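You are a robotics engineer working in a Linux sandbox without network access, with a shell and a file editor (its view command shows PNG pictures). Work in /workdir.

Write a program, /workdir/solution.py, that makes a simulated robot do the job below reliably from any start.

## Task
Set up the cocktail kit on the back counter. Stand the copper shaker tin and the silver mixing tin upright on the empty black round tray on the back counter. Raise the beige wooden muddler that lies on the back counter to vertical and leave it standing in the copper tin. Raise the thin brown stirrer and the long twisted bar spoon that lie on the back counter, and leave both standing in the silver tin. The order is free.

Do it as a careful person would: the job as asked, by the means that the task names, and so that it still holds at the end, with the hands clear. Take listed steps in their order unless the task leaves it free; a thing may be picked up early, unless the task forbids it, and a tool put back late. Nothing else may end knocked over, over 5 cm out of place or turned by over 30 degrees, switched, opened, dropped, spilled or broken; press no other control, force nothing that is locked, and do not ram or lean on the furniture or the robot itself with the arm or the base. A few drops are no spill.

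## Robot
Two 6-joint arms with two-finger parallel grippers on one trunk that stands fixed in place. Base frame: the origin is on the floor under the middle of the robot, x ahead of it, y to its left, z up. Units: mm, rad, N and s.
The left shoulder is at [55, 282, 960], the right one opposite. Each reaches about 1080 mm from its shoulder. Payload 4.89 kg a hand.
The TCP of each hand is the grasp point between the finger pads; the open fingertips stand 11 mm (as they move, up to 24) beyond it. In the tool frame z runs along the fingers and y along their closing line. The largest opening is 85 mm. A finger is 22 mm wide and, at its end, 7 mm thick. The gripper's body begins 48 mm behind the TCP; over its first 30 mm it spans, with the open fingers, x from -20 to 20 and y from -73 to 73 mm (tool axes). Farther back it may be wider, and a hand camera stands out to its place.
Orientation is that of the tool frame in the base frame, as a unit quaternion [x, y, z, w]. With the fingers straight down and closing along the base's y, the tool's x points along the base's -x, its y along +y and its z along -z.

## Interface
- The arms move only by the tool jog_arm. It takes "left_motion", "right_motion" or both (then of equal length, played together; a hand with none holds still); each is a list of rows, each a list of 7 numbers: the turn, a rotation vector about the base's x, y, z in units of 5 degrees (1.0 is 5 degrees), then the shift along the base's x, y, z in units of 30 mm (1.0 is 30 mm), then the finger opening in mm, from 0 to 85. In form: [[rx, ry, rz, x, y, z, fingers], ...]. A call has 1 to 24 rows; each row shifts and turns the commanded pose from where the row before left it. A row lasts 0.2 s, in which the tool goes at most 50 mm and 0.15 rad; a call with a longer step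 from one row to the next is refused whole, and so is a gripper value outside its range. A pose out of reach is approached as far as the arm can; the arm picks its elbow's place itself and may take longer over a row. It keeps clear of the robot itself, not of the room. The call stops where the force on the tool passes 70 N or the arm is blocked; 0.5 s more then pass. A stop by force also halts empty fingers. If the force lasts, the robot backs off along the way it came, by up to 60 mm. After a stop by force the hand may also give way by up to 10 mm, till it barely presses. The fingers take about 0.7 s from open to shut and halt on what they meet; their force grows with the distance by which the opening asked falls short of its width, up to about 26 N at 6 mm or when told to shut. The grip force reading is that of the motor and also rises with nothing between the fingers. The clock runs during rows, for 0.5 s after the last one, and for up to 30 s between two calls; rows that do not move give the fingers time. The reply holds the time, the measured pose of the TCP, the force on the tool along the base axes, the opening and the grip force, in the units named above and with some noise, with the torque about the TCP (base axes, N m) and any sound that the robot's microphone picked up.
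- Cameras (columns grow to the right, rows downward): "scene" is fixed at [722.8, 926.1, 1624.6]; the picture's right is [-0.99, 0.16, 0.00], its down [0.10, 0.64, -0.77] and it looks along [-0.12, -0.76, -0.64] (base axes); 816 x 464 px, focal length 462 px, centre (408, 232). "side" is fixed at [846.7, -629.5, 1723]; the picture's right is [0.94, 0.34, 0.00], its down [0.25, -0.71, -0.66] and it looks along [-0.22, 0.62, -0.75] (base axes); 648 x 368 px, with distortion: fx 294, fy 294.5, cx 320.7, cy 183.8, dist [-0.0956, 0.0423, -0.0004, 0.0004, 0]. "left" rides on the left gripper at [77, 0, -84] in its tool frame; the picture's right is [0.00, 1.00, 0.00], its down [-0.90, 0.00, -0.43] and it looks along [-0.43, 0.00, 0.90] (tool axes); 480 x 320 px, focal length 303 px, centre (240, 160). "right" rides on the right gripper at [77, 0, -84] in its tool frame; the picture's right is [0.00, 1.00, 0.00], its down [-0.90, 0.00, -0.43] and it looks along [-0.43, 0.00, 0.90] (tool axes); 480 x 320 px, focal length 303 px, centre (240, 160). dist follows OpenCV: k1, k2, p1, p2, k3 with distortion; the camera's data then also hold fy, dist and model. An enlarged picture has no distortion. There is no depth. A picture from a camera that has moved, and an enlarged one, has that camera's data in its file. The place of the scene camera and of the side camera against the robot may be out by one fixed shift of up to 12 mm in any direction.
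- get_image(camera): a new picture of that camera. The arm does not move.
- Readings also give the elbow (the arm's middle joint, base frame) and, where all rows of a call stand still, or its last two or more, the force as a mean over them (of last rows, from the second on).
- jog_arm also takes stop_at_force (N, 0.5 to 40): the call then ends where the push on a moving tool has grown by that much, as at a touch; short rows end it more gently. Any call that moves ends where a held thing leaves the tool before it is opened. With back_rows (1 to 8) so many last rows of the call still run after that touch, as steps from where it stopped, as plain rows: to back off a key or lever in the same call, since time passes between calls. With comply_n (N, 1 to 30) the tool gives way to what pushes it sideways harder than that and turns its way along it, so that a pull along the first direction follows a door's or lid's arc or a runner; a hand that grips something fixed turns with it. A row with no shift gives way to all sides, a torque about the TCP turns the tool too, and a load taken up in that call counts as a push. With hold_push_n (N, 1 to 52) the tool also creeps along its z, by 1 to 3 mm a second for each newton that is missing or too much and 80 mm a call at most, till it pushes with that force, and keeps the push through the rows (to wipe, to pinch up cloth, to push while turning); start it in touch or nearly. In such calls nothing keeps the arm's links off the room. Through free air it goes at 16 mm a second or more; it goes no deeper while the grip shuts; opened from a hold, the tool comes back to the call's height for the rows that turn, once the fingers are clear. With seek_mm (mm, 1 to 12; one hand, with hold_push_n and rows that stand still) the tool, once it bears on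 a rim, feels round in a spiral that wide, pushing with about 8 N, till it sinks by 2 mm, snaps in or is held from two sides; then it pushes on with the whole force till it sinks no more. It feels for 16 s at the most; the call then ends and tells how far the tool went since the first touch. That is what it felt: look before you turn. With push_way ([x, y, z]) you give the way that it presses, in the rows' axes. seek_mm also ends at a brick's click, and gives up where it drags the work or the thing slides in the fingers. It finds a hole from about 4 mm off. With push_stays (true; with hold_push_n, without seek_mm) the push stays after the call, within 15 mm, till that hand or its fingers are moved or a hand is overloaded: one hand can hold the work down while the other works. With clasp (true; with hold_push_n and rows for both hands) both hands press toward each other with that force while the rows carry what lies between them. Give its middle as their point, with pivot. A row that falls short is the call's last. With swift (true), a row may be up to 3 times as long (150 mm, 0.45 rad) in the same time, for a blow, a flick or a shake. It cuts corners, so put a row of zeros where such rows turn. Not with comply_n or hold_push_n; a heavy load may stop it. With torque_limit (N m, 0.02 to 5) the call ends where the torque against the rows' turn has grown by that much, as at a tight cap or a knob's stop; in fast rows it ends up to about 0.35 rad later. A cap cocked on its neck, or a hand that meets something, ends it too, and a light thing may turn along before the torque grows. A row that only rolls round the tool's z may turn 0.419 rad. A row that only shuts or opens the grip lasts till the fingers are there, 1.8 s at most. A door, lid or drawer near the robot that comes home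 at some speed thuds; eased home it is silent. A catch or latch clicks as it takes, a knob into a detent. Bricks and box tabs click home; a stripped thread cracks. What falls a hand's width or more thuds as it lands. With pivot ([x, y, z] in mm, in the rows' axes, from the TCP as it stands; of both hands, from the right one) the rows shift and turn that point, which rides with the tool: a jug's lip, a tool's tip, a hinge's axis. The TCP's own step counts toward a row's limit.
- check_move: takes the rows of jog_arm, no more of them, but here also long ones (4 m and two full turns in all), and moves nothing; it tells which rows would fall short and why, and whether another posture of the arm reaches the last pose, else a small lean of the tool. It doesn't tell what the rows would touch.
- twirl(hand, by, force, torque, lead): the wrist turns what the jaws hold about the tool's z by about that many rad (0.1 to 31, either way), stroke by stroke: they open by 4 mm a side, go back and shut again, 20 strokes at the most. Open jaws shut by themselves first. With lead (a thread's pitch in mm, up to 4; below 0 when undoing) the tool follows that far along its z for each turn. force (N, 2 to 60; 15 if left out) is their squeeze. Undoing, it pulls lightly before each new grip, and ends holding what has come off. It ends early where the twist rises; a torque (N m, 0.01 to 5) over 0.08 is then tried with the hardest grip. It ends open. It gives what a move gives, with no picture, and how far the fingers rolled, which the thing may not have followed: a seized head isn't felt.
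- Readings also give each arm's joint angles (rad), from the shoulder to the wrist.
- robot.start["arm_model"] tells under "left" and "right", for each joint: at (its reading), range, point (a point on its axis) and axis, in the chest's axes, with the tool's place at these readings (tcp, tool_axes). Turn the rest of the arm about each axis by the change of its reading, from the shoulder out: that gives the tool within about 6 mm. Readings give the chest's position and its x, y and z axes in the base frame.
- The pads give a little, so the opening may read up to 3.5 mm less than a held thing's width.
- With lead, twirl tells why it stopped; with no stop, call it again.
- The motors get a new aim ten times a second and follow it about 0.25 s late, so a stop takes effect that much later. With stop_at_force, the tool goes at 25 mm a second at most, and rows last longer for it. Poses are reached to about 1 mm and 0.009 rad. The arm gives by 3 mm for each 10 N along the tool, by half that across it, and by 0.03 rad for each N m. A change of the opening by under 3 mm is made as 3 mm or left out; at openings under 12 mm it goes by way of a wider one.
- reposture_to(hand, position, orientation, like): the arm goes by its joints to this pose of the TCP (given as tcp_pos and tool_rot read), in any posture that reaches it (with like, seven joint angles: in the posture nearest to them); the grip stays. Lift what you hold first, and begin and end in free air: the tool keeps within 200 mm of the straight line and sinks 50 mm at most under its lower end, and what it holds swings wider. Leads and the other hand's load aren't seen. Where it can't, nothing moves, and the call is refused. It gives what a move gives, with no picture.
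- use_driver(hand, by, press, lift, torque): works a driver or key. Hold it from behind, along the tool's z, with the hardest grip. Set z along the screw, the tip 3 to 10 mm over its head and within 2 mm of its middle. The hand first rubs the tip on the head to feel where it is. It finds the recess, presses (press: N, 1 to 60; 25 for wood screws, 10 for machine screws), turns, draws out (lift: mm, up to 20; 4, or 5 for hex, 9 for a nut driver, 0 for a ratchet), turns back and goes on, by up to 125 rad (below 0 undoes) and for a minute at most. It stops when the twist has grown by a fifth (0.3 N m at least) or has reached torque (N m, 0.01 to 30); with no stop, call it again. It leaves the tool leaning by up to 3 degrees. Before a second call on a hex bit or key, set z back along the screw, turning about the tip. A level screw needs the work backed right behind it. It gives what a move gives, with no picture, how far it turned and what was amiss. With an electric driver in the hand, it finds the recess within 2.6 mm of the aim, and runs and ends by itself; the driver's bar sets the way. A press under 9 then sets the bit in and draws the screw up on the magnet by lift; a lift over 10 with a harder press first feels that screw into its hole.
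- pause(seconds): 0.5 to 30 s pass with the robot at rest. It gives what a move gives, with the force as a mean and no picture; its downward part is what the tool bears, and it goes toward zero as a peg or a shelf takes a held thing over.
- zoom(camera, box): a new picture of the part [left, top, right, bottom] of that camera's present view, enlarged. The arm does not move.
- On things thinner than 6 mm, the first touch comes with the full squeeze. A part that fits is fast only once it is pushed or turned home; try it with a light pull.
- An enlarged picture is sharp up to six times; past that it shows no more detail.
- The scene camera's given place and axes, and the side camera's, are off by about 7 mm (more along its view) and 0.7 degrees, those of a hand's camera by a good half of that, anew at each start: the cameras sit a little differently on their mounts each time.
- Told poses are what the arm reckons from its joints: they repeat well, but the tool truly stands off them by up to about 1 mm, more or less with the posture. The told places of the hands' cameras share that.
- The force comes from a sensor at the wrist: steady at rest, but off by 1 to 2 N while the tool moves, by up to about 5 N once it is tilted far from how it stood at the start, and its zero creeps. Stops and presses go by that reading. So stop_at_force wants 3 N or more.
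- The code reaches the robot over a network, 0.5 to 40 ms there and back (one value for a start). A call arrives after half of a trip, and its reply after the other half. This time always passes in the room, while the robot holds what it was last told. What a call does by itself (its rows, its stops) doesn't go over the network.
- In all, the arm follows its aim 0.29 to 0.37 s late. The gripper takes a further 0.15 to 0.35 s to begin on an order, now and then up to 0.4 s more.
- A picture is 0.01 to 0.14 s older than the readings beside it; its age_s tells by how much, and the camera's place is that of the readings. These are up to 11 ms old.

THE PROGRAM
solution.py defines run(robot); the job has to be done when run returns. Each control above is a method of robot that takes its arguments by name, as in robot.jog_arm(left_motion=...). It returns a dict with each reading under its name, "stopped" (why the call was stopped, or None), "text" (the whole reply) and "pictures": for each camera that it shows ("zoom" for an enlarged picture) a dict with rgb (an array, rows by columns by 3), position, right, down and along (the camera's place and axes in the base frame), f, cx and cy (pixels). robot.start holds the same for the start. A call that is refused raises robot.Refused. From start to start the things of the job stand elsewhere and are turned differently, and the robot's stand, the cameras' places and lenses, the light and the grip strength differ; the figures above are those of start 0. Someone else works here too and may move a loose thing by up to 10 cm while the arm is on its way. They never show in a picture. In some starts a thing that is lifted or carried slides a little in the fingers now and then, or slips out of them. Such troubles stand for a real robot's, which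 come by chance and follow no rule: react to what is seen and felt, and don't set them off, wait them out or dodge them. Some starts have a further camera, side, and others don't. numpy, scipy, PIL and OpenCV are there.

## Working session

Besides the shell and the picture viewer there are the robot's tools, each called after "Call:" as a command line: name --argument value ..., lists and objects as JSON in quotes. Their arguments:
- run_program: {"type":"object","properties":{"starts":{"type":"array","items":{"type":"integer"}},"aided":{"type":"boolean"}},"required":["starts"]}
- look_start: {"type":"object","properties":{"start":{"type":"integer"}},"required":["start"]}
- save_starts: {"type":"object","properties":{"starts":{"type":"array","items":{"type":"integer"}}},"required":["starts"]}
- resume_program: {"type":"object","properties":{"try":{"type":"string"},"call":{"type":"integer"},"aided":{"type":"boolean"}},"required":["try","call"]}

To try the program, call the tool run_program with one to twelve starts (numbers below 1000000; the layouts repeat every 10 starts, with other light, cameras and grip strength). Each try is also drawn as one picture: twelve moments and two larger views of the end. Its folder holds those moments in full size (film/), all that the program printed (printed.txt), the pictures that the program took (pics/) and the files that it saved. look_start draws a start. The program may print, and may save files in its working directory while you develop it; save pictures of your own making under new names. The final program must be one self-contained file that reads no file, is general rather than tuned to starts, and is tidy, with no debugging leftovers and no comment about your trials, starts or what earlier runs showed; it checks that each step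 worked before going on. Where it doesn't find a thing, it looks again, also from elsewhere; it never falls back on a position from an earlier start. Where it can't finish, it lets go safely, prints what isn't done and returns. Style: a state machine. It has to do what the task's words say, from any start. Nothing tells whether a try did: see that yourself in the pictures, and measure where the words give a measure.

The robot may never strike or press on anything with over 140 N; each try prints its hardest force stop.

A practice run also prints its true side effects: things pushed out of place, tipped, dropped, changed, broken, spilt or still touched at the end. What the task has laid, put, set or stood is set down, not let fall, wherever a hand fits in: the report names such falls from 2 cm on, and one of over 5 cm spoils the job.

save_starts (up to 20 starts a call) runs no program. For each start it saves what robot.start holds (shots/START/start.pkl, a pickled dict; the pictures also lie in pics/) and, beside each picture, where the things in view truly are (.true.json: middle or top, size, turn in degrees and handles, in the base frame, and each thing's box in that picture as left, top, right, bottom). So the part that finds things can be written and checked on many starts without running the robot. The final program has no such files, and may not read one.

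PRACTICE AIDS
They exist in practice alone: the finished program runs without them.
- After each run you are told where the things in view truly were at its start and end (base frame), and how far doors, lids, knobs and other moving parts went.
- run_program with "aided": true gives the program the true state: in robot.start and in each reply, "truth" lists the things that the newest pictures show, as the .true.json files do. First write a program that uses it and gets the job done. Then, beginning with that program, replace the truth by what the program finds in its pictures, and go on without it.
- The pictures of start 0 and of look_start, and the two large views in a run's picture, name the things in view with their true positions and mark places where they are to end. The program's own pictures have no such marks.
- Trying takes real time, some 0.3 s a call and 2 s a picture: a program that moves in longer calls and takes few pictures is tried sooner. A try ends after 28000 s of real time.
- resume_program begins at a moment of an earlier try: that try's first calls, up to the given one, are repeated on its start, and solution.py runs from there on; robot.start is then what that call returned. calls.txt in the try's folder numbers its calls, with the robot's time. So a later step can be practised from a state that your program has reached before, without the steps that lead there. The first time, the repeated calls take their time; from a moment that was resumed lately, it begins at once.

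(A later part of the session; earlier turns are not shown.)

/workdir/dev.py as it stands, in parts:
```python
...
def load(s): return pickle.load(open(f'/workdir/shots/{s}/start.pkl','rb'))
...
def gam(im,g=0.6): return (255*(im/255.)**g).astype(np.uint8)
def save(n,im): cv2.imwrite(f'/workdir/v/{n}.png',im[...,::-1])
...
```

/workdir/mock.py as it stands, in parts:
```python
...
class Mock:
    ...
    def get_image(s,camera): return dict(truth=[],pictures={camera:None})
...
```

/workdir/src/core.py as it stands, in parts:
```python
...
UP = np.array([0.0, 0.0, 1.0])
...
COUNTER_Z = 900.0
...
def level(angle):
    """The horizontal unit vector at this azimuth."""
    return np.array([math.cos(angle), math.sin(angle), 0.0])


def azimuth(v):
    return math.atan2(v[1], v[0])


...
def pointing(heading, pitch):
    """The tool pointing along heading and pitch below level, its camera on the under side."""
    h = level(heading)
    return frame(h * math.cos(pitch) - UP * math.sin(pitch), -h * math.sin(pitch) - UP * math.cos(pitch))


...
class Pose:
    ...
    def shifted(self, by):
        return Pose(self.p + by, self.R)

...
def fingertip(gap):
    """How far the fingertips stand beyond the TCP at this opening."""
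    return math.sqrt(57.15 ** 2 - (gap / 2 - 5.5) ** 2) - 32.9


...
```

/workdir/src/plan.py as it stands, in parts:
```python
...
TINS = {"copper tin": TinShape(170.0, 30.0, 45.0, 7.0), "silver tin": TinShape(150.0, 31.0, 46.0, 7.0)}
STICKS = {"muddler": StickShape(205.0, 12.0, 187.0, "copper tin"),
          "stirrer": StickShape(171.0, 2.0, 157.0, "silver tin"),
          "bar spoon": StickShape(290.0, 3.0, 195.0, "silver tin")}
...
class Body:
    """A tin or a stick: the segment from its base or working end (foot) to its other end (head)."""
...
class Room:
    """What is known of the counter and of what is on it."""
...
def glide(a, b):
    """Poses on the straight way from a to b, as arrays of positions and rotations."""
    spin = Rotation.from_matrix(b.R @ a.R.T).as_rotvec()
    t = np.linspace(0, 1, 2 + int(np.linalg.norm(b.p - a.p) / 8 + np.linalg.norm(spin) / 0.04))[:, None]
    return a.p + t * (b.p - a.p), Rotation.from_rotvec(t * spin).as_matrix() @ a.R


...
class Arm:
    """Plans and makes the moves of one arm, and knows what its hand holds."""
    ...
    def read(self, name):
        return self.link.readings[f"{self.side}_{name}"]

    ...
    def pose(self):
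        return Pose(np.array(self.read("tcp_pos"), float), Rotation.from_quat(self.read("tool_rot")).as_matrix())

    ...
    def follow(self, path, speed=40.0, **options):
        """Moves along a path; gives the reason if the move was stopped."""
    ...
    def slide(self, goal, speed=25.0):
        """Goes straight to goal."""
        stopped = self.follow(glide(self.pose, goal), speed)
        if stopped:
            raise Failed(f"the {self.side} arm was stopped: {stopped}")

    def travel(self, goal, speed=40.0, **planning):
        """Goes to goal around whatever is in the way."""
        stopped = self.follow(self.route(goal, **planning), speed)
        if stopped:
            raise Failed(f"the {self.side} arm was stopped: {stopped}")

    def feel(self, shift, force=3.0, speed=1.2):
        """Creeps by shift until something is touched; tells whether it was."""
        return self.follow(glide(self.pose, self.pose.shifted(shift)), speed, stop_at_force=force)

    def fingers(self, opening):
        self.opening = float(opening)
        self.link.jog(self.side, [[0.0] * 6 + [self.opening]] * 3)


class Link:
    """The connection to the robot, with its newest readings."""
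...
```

```bash
cd /workdir; cat >> dev.py <<'E'
def data(run): return pickle.load(open(f'/workdir/runs/{run}/data.pkl','rb'))
def mont(n,ims,cols,labels=None,sc=1.0):
    ims=[cv2.resize(i,None,fx=sc,fy=sc,interpolation=cv2.INTER_AREA) if sc!=1 else i.copy() for i in ims]
    H=max(i.shape[0] for i in ims);W=max(i.shape[1] for i in ims)
    M=np.zeros((H*((len(ims)+cols-1)//cols),W*cols,3),np.uint8)
    for k,i in enumerate(ims):
        if labels: cv2.putText(i,str(labels[k]),(3,12),0,0.42,(255,255,0))
        M[k//cols*H:k//cols*H+i.shape[0],k%cols*W:k%cols*W+i.shape[1]]=i
    save(n,M)
E
python3 -c "
from dev import *
ims=[];lb=[]
D=data('006_start9')
for d in D:
    if d['cur']=='copper tin' and d['cam']=='right' and len(ims)<6: ims.append(gam(d['pic']['rgb'],0.8)); lb.append('9 '+d['tag'])
for s in (2,6,5):
  for d in data(f'006_start{s}'):
    if d['cur']=='stirrer' and d['cam']=='left' and d['tag'] in('hover','near'): ims.append(gam(d['pic']['rgb'],0.8)); lb.append(f'{s} '+d['tag'])
mont('a',ims,3,lb)
"; grep -v -e MOVED -e pic runs/006_start9/printed.txt | sed -n '20,45p' | cut -c1-160
```

```text
== copper tin
[52.21  0.35  1.13  1.  ]
  34.0 r 7 [ 609.3 -176.8 1122.1] F [-0.6, -0.1, 1.1] gap 85.3 0.1  nt 0 
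[52.21  0.35  1.13  1.  ]
  35.8 r 1 [ 609.1 -176.7 1087.8] F [-0.6, -0.4, 0.8] gap 36.4 0.1  nt 0 
  37.6 r 6 [ 609.3 -176.8 1032.3] F [-0.9, -0.3, 1.1] gap 36.4 0.0  nt 0 
  39.4 r 3 [ 609.3 -176.8 1032.3] F [-1.0, -0.1, 0.7] gap 0.0 35.6  nt 0 
  41.0 r 5 [ 608.8 -176.7 1077.8] F [-0.5, -0.1, 0.7] gap 0.0 35.4  nt 0 
  43.6 r 10 [ 622.2 -350.6 1103.4] F [-0.5, 0.3, 0.7] gap 0.0 35.9  nt 0 
  45.0 r 4 [ 621.8 -350.5 1073.6] F [-1.0, 0.4, 1.2] gap 0.0 35.5  nt 0 
  48.5 r 14 [ 622.2 -350.5 1058.3] F [-0.2, -0.6, 0.6] gap 0.0 35.6  nt 0 
  50.3 r 3 [ 622.2 -350.5 1058.2] F [-0.5, 0.0, 0.9] gap 29.9 0.2  nt 0 
  52.3 r 7 [ 621.6 -350.8 1128.4] F [-0.6, -0.2, 0.6] gap 29.9 0.0  nt 0 
  54.7 r 9 [ 480.6 -149.9 1240.1] F [-0.6, 0.0, -0.1] gap 85.3 0.0  nt 10 ([-84.0, -65.0, 306.0], [626.0, -216.0, 958.0], -141.0, 97)
== silver tin
[36.47 -0.17  1.31  1.  ]
  57.9 r 11 [ 752.3   53.6 1129. ] F [-0.3, 0.0, 0.4] gap 85.3 0.0  nt 0 
[36.47 -0.17  1.31  1.  ]
  59.6 r 1 [ 753.3   52.7 1094.9] F [0.0, 0.6, 0.8] gap 36.4 0.1  nt 0 
  61.4 r 6 [ 753.3   53.3 1039.7] F [0.2, 0.4, 0.7] gap 36.4 0.1  nt 0 
  63.6 r 3 [ 753.4   53.4 1039.5] F [0.1, 1.1, 0.6] gap 6.5 43.5  nt 0 
  65.2 r 5 [ 754.    53.6 1084.3] F [-0.6, 0.5, -1.6] gap 6.5 43.6  nt 0 
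  68.7 r 14 [ 730.6 -241.7 1084.3] F [-0.2, 0.5, -1.6] gap 6.5 43.1  nt 0 
  70.1 r 4 [ 731.2 -241.6 1054.7] F [-1.0, 0.2, -1.3] gap 6.0 43.2  nt 0 
  71.7 r 14 [ 731.3 -241.6 1052.3] F [-0.7, 0.7, -1.0] gap 6.0 43.4 stopped in row 5 (right hand): the force on the tool changed by as much as was asked; the co
  73.5 r 3 [ 731.4 -241.6 1052.3] F [-0.8, 0.4, 0.5] gap 29.9 0.0  nt 0 
```

View /workdir/v/a.png

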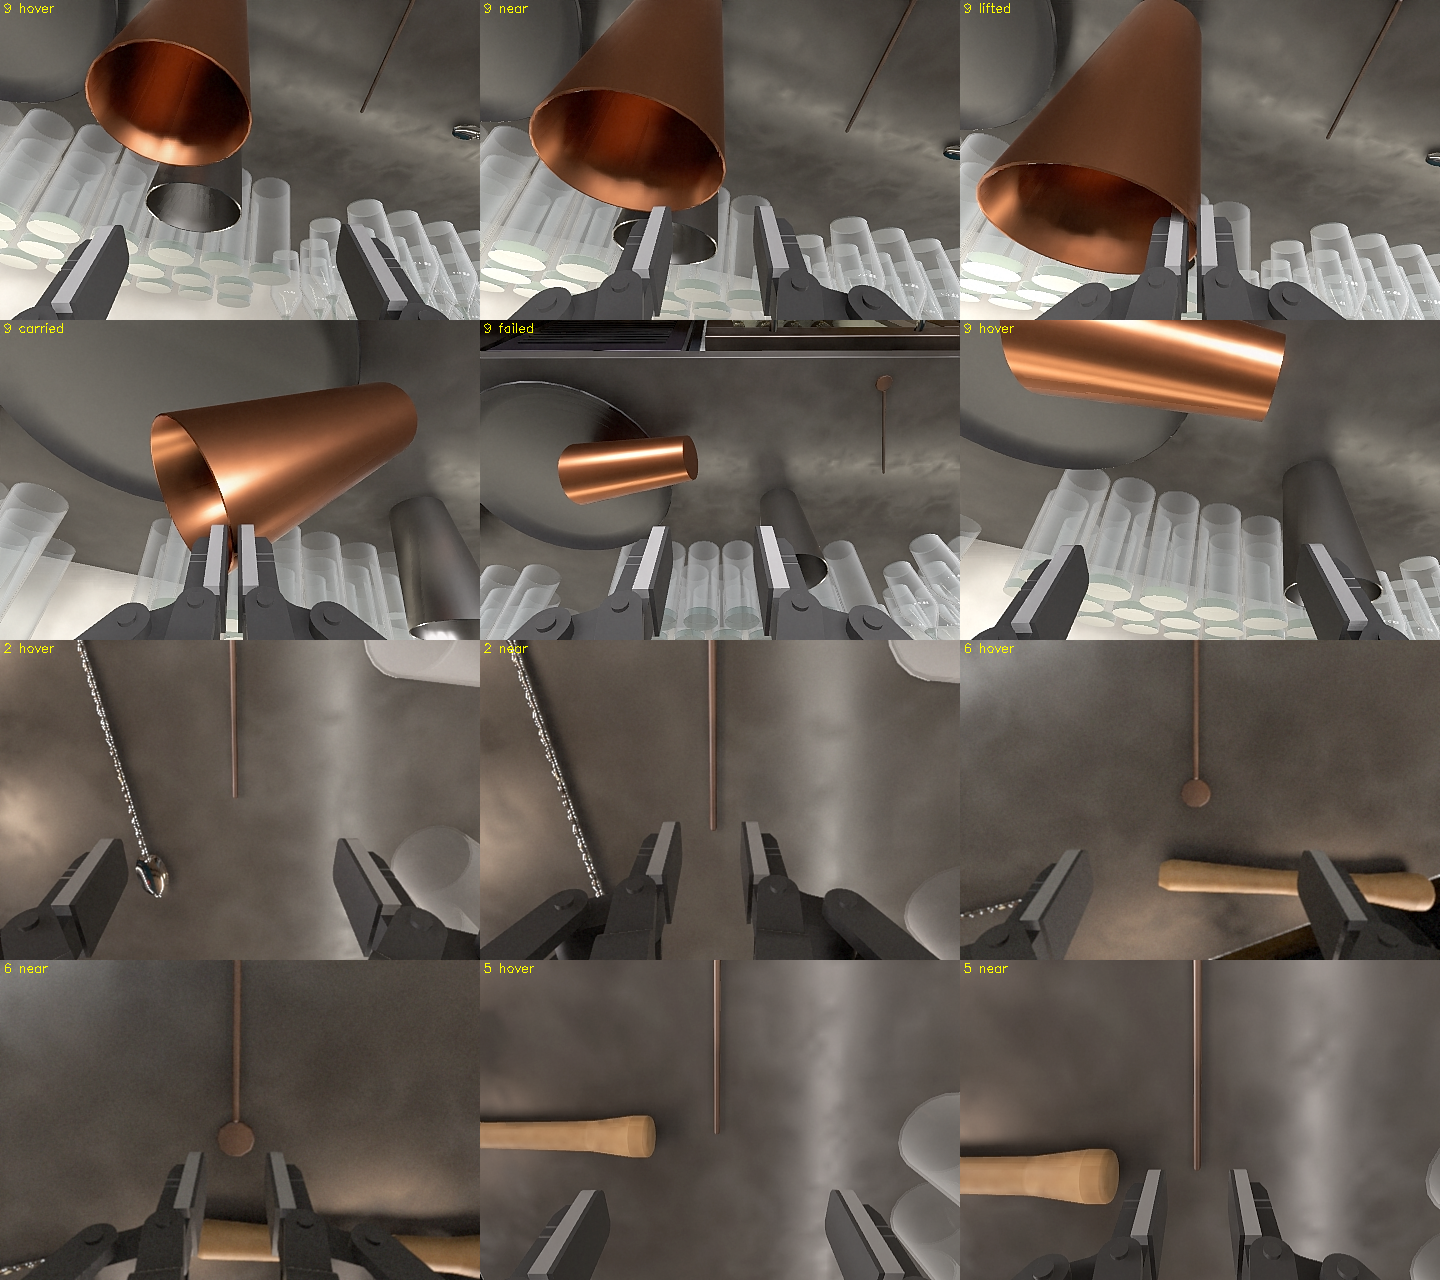

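```bash
cd /workdir
cat > src/exphead.py <<'E'

NAMES={'copper shaker tin':'copper tin','mixing tin':'silver tin','muddler':'muddler','drink stirrer':'stirrer','bar spoon':'bar spoon'}
FRONT={(724,-199):600,(636,-351):500,(693,-197):550,(665,-270):500,(680,-273):550,(715,-220):550,(715,-270):550}
LOG=open('log.txt','w')
def log(*a): print(*a,file=LOG,flush=True)
def tbody(t):
    n=NAMES[t['name']]; c=np.array(t['centre'])
    a=UP*TINS[n].height/2 if n in TINS else -level(np.radians(t['yaw']))*STICKS[n].length/2
    return Body(n,c-a,c+a)
def setup(robot):
    link=Link(robot); room=Room()
    L,Rr=Arm('left',link,room),Arm('right',link,room); L.other,Rr.other=Rr,L
    for t in robot.start['truth']:
        if t['name'] in NAMES: room.bodies[NAMES[t['name']]]=tbody(t)
        if t['name']=='medium round tray': room.tray=np.array(t['centre'][:2])
    room.front=FRONT[tuple(int(v) for v in room.tray)]
    return link,room,L,Rr
E
cat > src/exp1.py <<'E'
def run(robot):
    link,room,L,Rr=setup(robot)
    b=room.bodies['stirrer']; first=True
    for th,dz,end,close in [(0,0.0,16,'0'),(0,-0.6,16,'0'),(0,0.6,16,'0'),(0,0.0,16,'2'),(0,0.0,16,'ramp'),(5,0.0,16,'0'),(5,-0.6,16,'0'),(10,0,16,'0'),(10,-0.6,16,'0'),(10,0.6,16,'0'),(-5,0,16,'0'),(5,0.6,16,'ramp'),(5,0.6,16,'2'),(0,0,30,'0')]:
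        R=pointing(azimuth(b.axis),math.radians(90+th))
        pt=b.head-b.axis*end; pt[2]=COUNTER_Z+11*abs(math.sin(math.radians(th)))
        g=Pose(pt-R[:,2]*fingertip(24),R); L.opening=24.
        if first: L.travel(g.shifted(UP*40)); first=False
        L.slide(g.shifted(UP*8),15)
        f0=L.read('force')[2]
        L.feel(-UP*14,speed=1.0); z0=L.pose.p[2]
        if dz: L.slide(L.pose.shifted(UP*dz))
        z1=L.pose.p[2]; f1=L.read('force')[2]
        if close=='ramp':
            for o in (18,14,10,6): L.fingers(o)
            L.fingers(0)
        else: L.fingers(float(close))
        z2=L.pose.p[2]; f2=L.read('force')[2]; g2=L.read('finger_gap'); gf=L.read('grip_force')
        p=L.pose
        s=L.follow(glide(p,p.shifted(UP*8)),4); g3=L.read('finger_gap')
        L.follow(glide(L.pose,Pose(np.r_[p.p[:2],z0+0.5],p.R)),4)
        L.fingers(24); L.slide(L.pose.shifted(UP*10))
        log(th,dz,end,close,'touch %.1f'%(z0-g.p[2]),'dz %.1f F %.1f'%(z1-z0,f1-f0),'closed dz %.1f F %.1f gap'%(z2-z0,f2-f0),g2,gf,'lifted',g3,'LOST' if s else '')
    robot.get_image(camera='left')
E
cat src/core.py src/plan.py src/exphead.py src/exp1.py > solution.py
```

```text
(no output)
```

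Call:
run_program --starts '[2,8,10,7]' --aided true

```text
start 2: the program ran to its end; ended at 166 s after 115 calls; force stops 0; side effects: none; picture: runs/007_start2/film.png
truly, at the start (base frame, mm): copper shaker tin middle [631.0, 52.0, 985.0], turned 164.0 degrees; medium round tray middle [693.0, -197.0, 913.0], turned 94.0 degrees; mixing tin middle [811.0, 114.0, 975.0], turned 167.0 degrees; muddler middle [597.0, 396.0, 914.0], turned 94.0 degrees; drink stirrer middle [799.0, 312.0, 902.0], turned 81.0 degrees; bar spoon middle [710.0, 300.0, 904.0], turned -90.0 degrees
truly, at the end (base frame, mm):

start 8: the program crashed; ended at 0 s after 0 calls; force stops 0; side effects: none; picture: runs/007_start8/film.png
truly, at the start (base frame, mm): copper shaker tin middle [638.0, 62.0, 985.0], turned -21.0 degrees; medium round tray middle [715.0, -270.0, 913.0], turned -90.0 degrees; mixing tin middle [808.0, -4.0, 975.0], turned -109.0 degrees; muddler middle [629.0, 212.0, 914.0], turned 143.0 degrees; drink stirrer middle [750.0, 329.0, 902.0], turned 4.0 degrees; bar spoon middle [677.0, 507.0, 904.0], turned -136.0 degrees
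truly, at the end (base frame, mm): copper shaker tin middle [638.0, 62.0, 985.0], turned -21.0 degrees; medium round tray middle [715.0, -270.0, 913.0], turned -90.0 degrees; mixing tin middle [808.0, -4.0, 975.0], turned -109.0 degrees; muddler middle [629.0, 212.0, 914.0], turned 143.0 degrees; drink stirrer middle [750.0, 329.0, 902.0], turned 4.0 degrees; bar spoon middle [677.0, 507.0, 904.0], turned -136.0 degrees
Traceback (most recent call last):
  File "solution.py", line 424, in run
    if first: L.travel(g.shifted(UP*40)); first=False
              ~~~~~~~~^^^^^^^^^^^^^^^^^^
  File "solution.py", line 373, in travel
    stopped = self.follow(self.route(goal, **planning), speed)
                          ~~~~~~~~~~^^^^^^^^^^^^^^^^^^
  File "solution.py", line 299, in route
    raise Failed(f"the {self.side} arm has no room at {goal.p.round()}")
<run_path>.Failed: the left arm has no room at [681. 324. 964.]

start 10: the program ran to its end; ended at 174 s after 115 calls; force stops 0; side effects: none; picture: runs/007_start10/film.png
truly, at the start (base frame, mm): copper shaker tin middle [686.0, 96.0, 985.0], turned -62.0 degrees; medium round tray middle [724.0, -199.0, 913.0], turned 91.0 degrees; mixing tin middle [831.0, 54.0, 975.0], turned -70.0 degrees; muddler middle [704.0, 299.0, 914.0], turned 74.0 degrees; drink stirrer middle [853.0, 281.0, 902.0], turned 70.0 degrees; bar spoon middle [624.0, 421.0, 904.0], turned -96.0 degrees
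truly, at the end (base frame, mm):

start 7: the program ran to its end; ended at 170 s after 115 calls; force stops 0; side effects: none; picture: runs/007_start7/film.png
truly, at the start (base frame, mm): copper shaker tin middle [598.0, -17.0, 985.0], turned -165.0 degrees; medium round tray middle [665.0, -270.0, 913.0], turned -90.0 degrees; mixing tin middle [753.0, 18.0, 975.0], turned -143.0 degrees; muddler middle [560.0, 244.0, 914.0], turned 73.0 degrees; drink stirrer middle [754.0, 214.0, 902.0], turned -92.0 degrees; bar spoon middle [660.0, 300.0, 904.0], turned -90.0 degrees
truly, at the end (base frame, mm):
```

```bash
cd /workdir; tail -n 20 runs/007*/log.txt
```

```text
==> runs/007_start10/log.txt <==
0 0.0 16 0 touch -0.6 dz 0.0 F 0.9 closed dz 0.3 F 1.5 gap 4.0 22.6 lifted 4.0 
0 -0.6 16 0 touch -0.6 dz 0.0 F 2.4 closed dz 0.2 F 3.1 gap 4.0 22.1 lifted 4.0 
0 0.6 16 0 touch -0.5 dz 0.0 F 0.6 closed dz 0.9 F 0.0 gap 4.0 22.6 lifted 4.0 
0 0.0 16 2 touch -0.6 dz 0.0 F 0.6 closed dz 0.3 F 0.2 gap 4.0 22.5 lifted 4.0 
0 0.0 16 ramp touch -0.6 dz 0.0 F 1.2 closed dz 0.4 F 0.3 gap 4.0 22.1 lifted 4.0 
5 0.0 16 0 touch -0.4 dz 0.0 F 0.9 closed dz 3.4 F 6.8 gap 0.0 15.8 lifted 0.0 LOST
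5 -0.6 16 0 touch -0.4 dz 0.0 F 2.6 closed dz 3.3 F 8.9 gap 0.0 16.1 lifted 0.0 LOST
10 0 16 0 touch -0.6 dz 0.0 F 0.8 closed dz 0.3 F 1.2 gap 4.0 22.5 lifted 4.0 
10 -0.6 16 0 touch -0.5 dz 0.0 F 2.4 closed dz 0.1 F 3.1 gap 4.0 22.6 lifted 4.0 
10 0.6 16 0 touch -0.5 dz 0.0 F 0.6 closed dz 0.3 F 0.1 gap 4.0 22.3 lifted 4.0 
-5 0 16 0 touch -0.4 dz 0.0 F 1.0 closed dz 0.2 F 0.8 gap 4.0 22.3 lifted 4.0 
5 0.6 16 ramp touch -0.2 dz 0.0 F 0.3 closed dz 0.3 F 0.2 gap 4.0 22.0 lifted 4.0 
5 0.6 16 2 touch -0.4 dz 0.0 F 0.4 closed dz 3.4 F 5.8 gap 0.0 15.7 lifted 2.1 LOST
0 0 30 0 touch -0.5 dz 0.0 F 1.0 closed dz 0.2 F 1.3 gap 4.0 22.0 lifted 4.0 

==> runs/007_start2/log.txt <==
0 0.0 16 0 touch 1.4 dz 0.0 F 0.3 closed dz 0.3 F 0.4 gap 4.0 32.1 lifted 4.0 
0 -0.6 16 0 touch 1.5 dz 0.0 F 1.8 closed dz 0.1 F 2.5 gap 4.0 32.2 lifted 4.0 
0 0.6 16 0 touch 1.5 dz 0.0 F -0.3 closed dz 0.2 F 0.4 gap 4.0 31.9 lifted 4.0 
0 0.0 16 2 touch 1.6 dz 0.0 F -0.1 closed dz 0.2 F -0.5 gap 4.0 31.9 lifted 4.0 
0 0.0 16 ramp touch 1.6 dz 0.0 F 0.1 closed dz 0.3 F -0.5 gap 4.0 32.3 lifted 4.0 
5 0.0 16 0 touch 1.6 dz 0.0 F 1.1 closed dz 3.3 F 7.4 gap 0.0 25.7 lifted 0.0 LOST
5 -0.6 16 0 touch 1.5 dz 0.0 F 2.8 closed dz 3.4 F 9.0 gap 0.0 26.0 lifted 0.0 LOST
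10 0 16 0 touch 1.5 dz 0.0 F 0.6 closed dz 0.1 F 0.4 gap 4.0 32.6 lifted 4.0 
10 -0.6 16 0 touch 1.4 dz -0.1 F 2.3 closed dz 0.1 F 2.5 gap 4.0 32.3 lifted 4.0 
10 0.6 16 0 touch 1.5 dz 0.0 F 0.0 closed dz 0.9 F 0.7 gap 4.0 31.8 lifted 4.0 
-5 0 16 0 touch 1.6 dz 0.0 F 1.1 closed dz 3.1 F 6.2 gap 0.0 25.3 lifted 0.0 LOST
5 0.6 16 ramp touch 1.5 dz 0.0 F 0.7 closed dz 0.3 F 0.6 gap 4.0 31.8 lifted 4.0 
5 0.6 16 2 touch 1.5 dz 0.0 F 0.0 closed dz 4.1 F 1.6 gap 1.6 0.0 lifted 2.0 
0 0 30 0 touch 1.6 dz 0.0 F 1.0 closed dz 0.2 F 1.3 gap 4.0 32.2 lifted 4.0 

==> runs/007_start7/log.txt <==
0 0.0 16 0 touch 0.0 dz 0.0 F 0.7 closed dz 0.2 F 0.9 gap 3.9 20.2 lifted 3.9 
0 -0.6 16 0 touch -0.2 dz 0.0 F 1.9 closed dz 0.2 F 2.5 gap 3.9 20.0 lifted 3.9 
0 0.6 16 0 touch 0.0 dz 0.0 F 0.0 closed dz 0.9 F 0.0 gap 3.9 20.5 lifted 3.9 
0 0.0 16 2 touch 0.0 dz 0.0 F 1.3 closed dz 0.3 F 1.0 gap 3.9 20.2 lifted 3.9 
0 0.0 16 ramp touch -0.3 dz 0.0 F 1.3 closed dz 0.4 F 0.8 gap 3.9 20.3 lifted 3.9 
5 0.0 16 0 touch -0.1 dz 0.0 F 0.6 closed dz 3.5 F 9.5 gap 0.0 13.7 lifted 0.0 LOST
5 -0.6 16 0 touch -0.2 dz 0.0 F 1.5 closed dz 3.3 F 9.6 gap 0.0 13.8 lifted 0.0 LOST
10 0 16 0 touch 0.1 dz 0.0 F 0.1 closed dz 0.2 F 0.4 gap 3.9 20.4 lifted 3.9 
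10 -0.6 16 0 touch -0.2 dz -0.1 F 1.7 closed dz 0.1 F 1.4 gap 3.9 20.1 lifted 3.9 
10 0.6 16 0 touch -0.1 dz 0.1 F 0.9 closed dz 1.2 F 0.5 gap 3.9 19.5 lifted 3.9 
-5 0 16 0 touch -0.0 dz 0.0 F 1.1 closed dz 1.3 F 3.0 gap 3.9 19.9 lifted 0.0 LOST
5 0.6 16 ramp touch -0.0 dz 0.0 F 0.4 closed dz 0.3 F 0.2 gap 3.9 19.8 lifted 3.9 
5 0.6 16 2 touch 0.1 dz 0.0 F 0.6 closed dz 3.2 F 6.2 gap 0.0 13.8 lifted 1.1 LOST
0 0 30 0 touch -0.1 dz 0.0 F 0.5 closed dz 0.3 F 1.0 gap 3.9 20.1 lifted 3.9 

==> runs/007_start8/log.txt <==
```

```bash
cd /workdir
python3 -c "
from dev import *
ims=[];lb=[]
for s in (1,3,6,7,8):
  for d in [d for d in data(f'006_start{s}') if d['tag']=='survey'][1:]:
    ims.append(d['pic']['rgb']); lb.append(f'{s} '+d['cam'])
mont('a',ims,3,lb)
"
```

```text
(no output)
```

View /workdir/v/a.png

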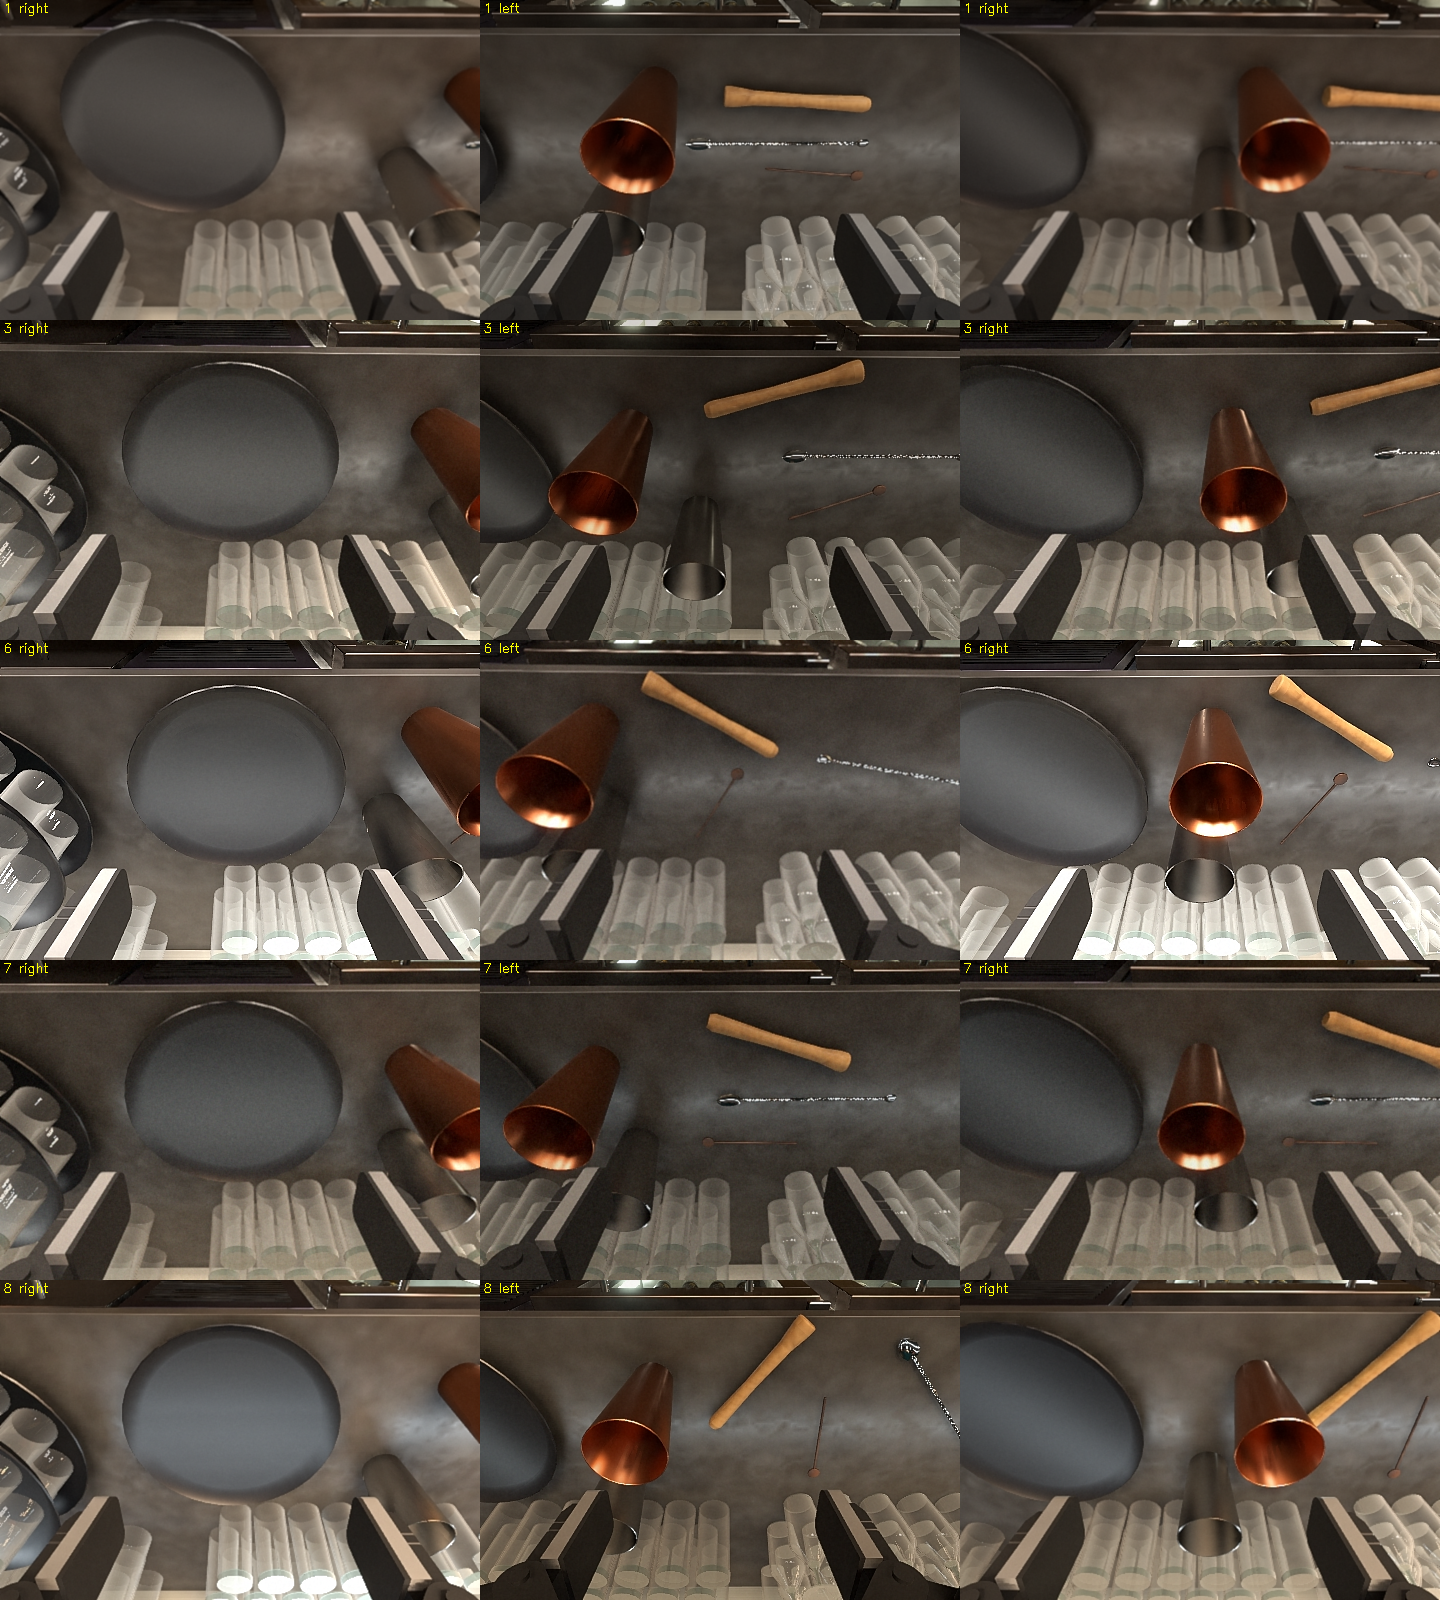

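```bash
cd /workdir && ls && cat src/core.py
```

```text
dev.py
lib0.py
mock.py
mont.py
pics
runs
shots
solution.py
src
start0
summ.py
t2.py
t_kin.py
v
import math
from dataclasses import dataclass, field, replace

import cv2
import numpy as np
from scipy import ndimage, optimize
from scipy.spatial.transform import Rotation

UP = np.array([0.0, 0.0, 1.0])

# The room, in mm. Depths are counted from the counter's front edge, which is measured.
COUNTER_Z = 900.0
GLASS_DEPTH, GLASS_TOP = 332.0, 1125.0
SHELF_DEPTH, SHELF_UNDERSIDE = 298.0, 1290.0
STACK_TOP = 1260.0

TRAY_RADIUS, TRAY_RIM, TRAY_FLOOR = 163.0, 27.0, 5.0


# ---------------------------------------------------------------- geometry

def unit(v):
    v = np.asarray(v, float)
    return v / np.maximum(np.linalg.norm(v, axis=-1, keepdims=True), 1e-9)


def level(angle):
    """The horizontal unit vector at this azimuth."""
    return np.array([math.cos(angle), math.sin(angle), 0.0])


def azimuth(v):
    return math.atan2(v[1], v[0])


def turn(axis, angle):
    return Rotation.from_rotvec(unit(axis) * angle).as_matrix()


def frame(z, x):
    """The rotation whose z axis is z and whose x axis is nearest to x."""
    z = unit(z)
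    x = unit(np.asarray(x, float) - z * np.dot(x, z))
    return np.stack([x, np.cross(z, x), z], axis=1)


def pointing(heading, pitch):
    """The tool pointing along heading and pitch below level, its camera on the under side."""
    h = level(heading)
    return frame(h * math.cos(pitch) - UP * math.sin(pitch), -h * math.sin(pitch) - UP * math.cos(pitch))


@dataclass
class Pose:
    p: np.ndarray
    R: np.ndarray

    def shifted(self, by):
        return Pose(self.p + by, self.R)

    def to_base(self, local):
        return self.p + np.asarray(local) @ self.R.T

    def to_local(self, point):
        return (np.asarray(point) - self.p) @ self.R


def fingertip(gap):
    """How far the fingertips stand beyond the TCP at this opening."""
    return math.sqrt(57.15 ** 2 - (gap / 2 - 5.5) ** 2) - 32.9


def chain(a, b, radius, spacing=None):
    """Spheres (x, y, z, radius) in a row from a to b."""
    n = 2 + int(np.linalg.norm(np.subtract(b, a)) / (spacing or max(radius, 12.0)))
    return np.c_[np.linspace(a, b, n), np.full(n, radius)]


def hand_spheres(gap):
    """The fingers, gripper body and camera as spheres in the tool frame."""
    tip, half = fingertip(gap), gap / 2
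    parts = [chain([0, 0, -110], [0, 0, -260], 42), chain([80, -10, -93], [80, 10, -93], 22),
             [[52, 0, -108, 14], [-43, 0, -86, 19], [-43, 0, -106, 19], [0, 0, -70, 22]]]
    for s in (-1, 1):
        parts.append([[x, s * (half + 3), tip - z, 6] for x in (-6, 6) for z in (6, 18, 30)])
        parts.append([[0, s * (half + 12), tip - 46, 15], [0, s * (28 + 0.3 * gap), -64, 21]])
    return np.vstack(parts).astype(float)


# ---------------------------------------------------------------- the arms

class Kinematics:
    """One arm, elbow up. The left arm is solved as the mirror image of the right one."""

    def __init__(self, side, start):
        model = start["arm_model"][side]
        point, lateral = np.array(model["point"]), np.array(model["axis"][1])

        def span(a, b):
            return float(np.linalg.norm(np.cross(b - a, lateral)))

        self.mirror = np.array([1.0, -1.0 if side == "left" else 1.0, 1.0])
        self.base = (point[0] + start["chest position"]) * self.mirror
        self.upper, self.fore = span(point[1], point[3]), span(point[3], point[4])
        self.offset = abs(float((point[5] - point[0]) @ lateral))
        self.wrist = abs(float((point[6] - point[5]) @ model["axis"][5]))
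        self.tool = abs(float((model["tcp"] - point[5]) @ model["axis"][6]))
        self.limits = np.delete(np.array(model["range"]), 2, axis=0)
        self.limits[2, 0] = 0.35
        self.limits[4] = 0.35, math.pi - 0.35

    def solve(self, p, R):
        """Joint angles, their least margin to a limit, and the links as spheres, for many poses."""
        p, x, z = p * self.mirror - self.base, R[:, :, 0] * self.mirror, R[:, :, 2] * self.mirror
        centre = p - self.tool * z
        reach = np.maximum(np.hypot(centre[:, 0], centre[:, 1]), self.offset + 1)
        pan = np.arctan2(centre[:, 1], centre[:, 0]) - np.arcsin(self.offset / reach)
        out = np.stack([np.cos(pan), np.sin(pan), 0 * pan], axis=1)
        lateral = np.cross(UP, out)
        link = unit(np.cross(z, lateral))
        wrist = centre - self.wrist * link - self.offset * lateral
        r, h = (wrist * out).sum(1), wrist[:, 2]
        bend = np.arccos(np.clip((r * r + h * h - self.upper ** 2 - self.fore ** 2)
                                 / (2 * self.upper * self.fore), -1, 1))
        lift = np.arctan2(r, h) - np.arctan2(self.fore * np.sin(bend), self.upper + self.fore * np.cos(bend))
        dip = (np.arctan2(-link[:, 2], (link * out).sum(1)) + 1.5 * math.pi) % math.tau - 1.5 * math.pi
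        swing = np.arccos(np.clip((z * lateral).sum(1), -1, 1))
        roll = np.arctan2((np.cross(-link, x) * z).sum(1), -(link * x).sum(1))
        q = np.stack([pan, lift, bend, lift + bend - dip, swing, roll], axis=1)
        margin = np.minimum(q - self.limits[:, 0], self.limits[:, 1] - q).min(1)

        elbow = self.upper * (np.sin(lift)[:, None] * out + np.cos(lift)[:, None] * UP)
        links = [(elbow - 10 * lateral, elbow + 150 * lateral, 62, 4), (elbow, wrist, 48, 9),
                 (wrist - 20 * lateral, wrist + self.offset * lateral, 46, 5),
                 (centre - (self.wrist + 22) * link, centre, 44, 4),
                 (0.3 * elbow + 138 * lateral, elbow + 138 * lateral, 58, 6)]
        centres = np.concatenate([np.linspace(a, b, n, axis=1) for a, b, _, n in links], axis=1)
        radii = np.concatenate([np.full(n, float(radius)) for _, _, radius, n in links])
        return q, margin, (centres + self.base) * self.mirror, radii

    def orientation(self, q):
        """The tool's rotation for many sets of joint angles."""
        angles = np.stack([q[:, 0], q[:, 1] + q[:, 2] - q[:, 3], math.pi / 2 - q[:, 4]], axis=1)
        R = Rotation.from_euler("ZYX", angles) * Rotation.from_euler("Z", -q[:, 5])
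        return self.mirror[:, None] * (R.as_matrix() * [-1, 1, -1]) * self.mirror
```

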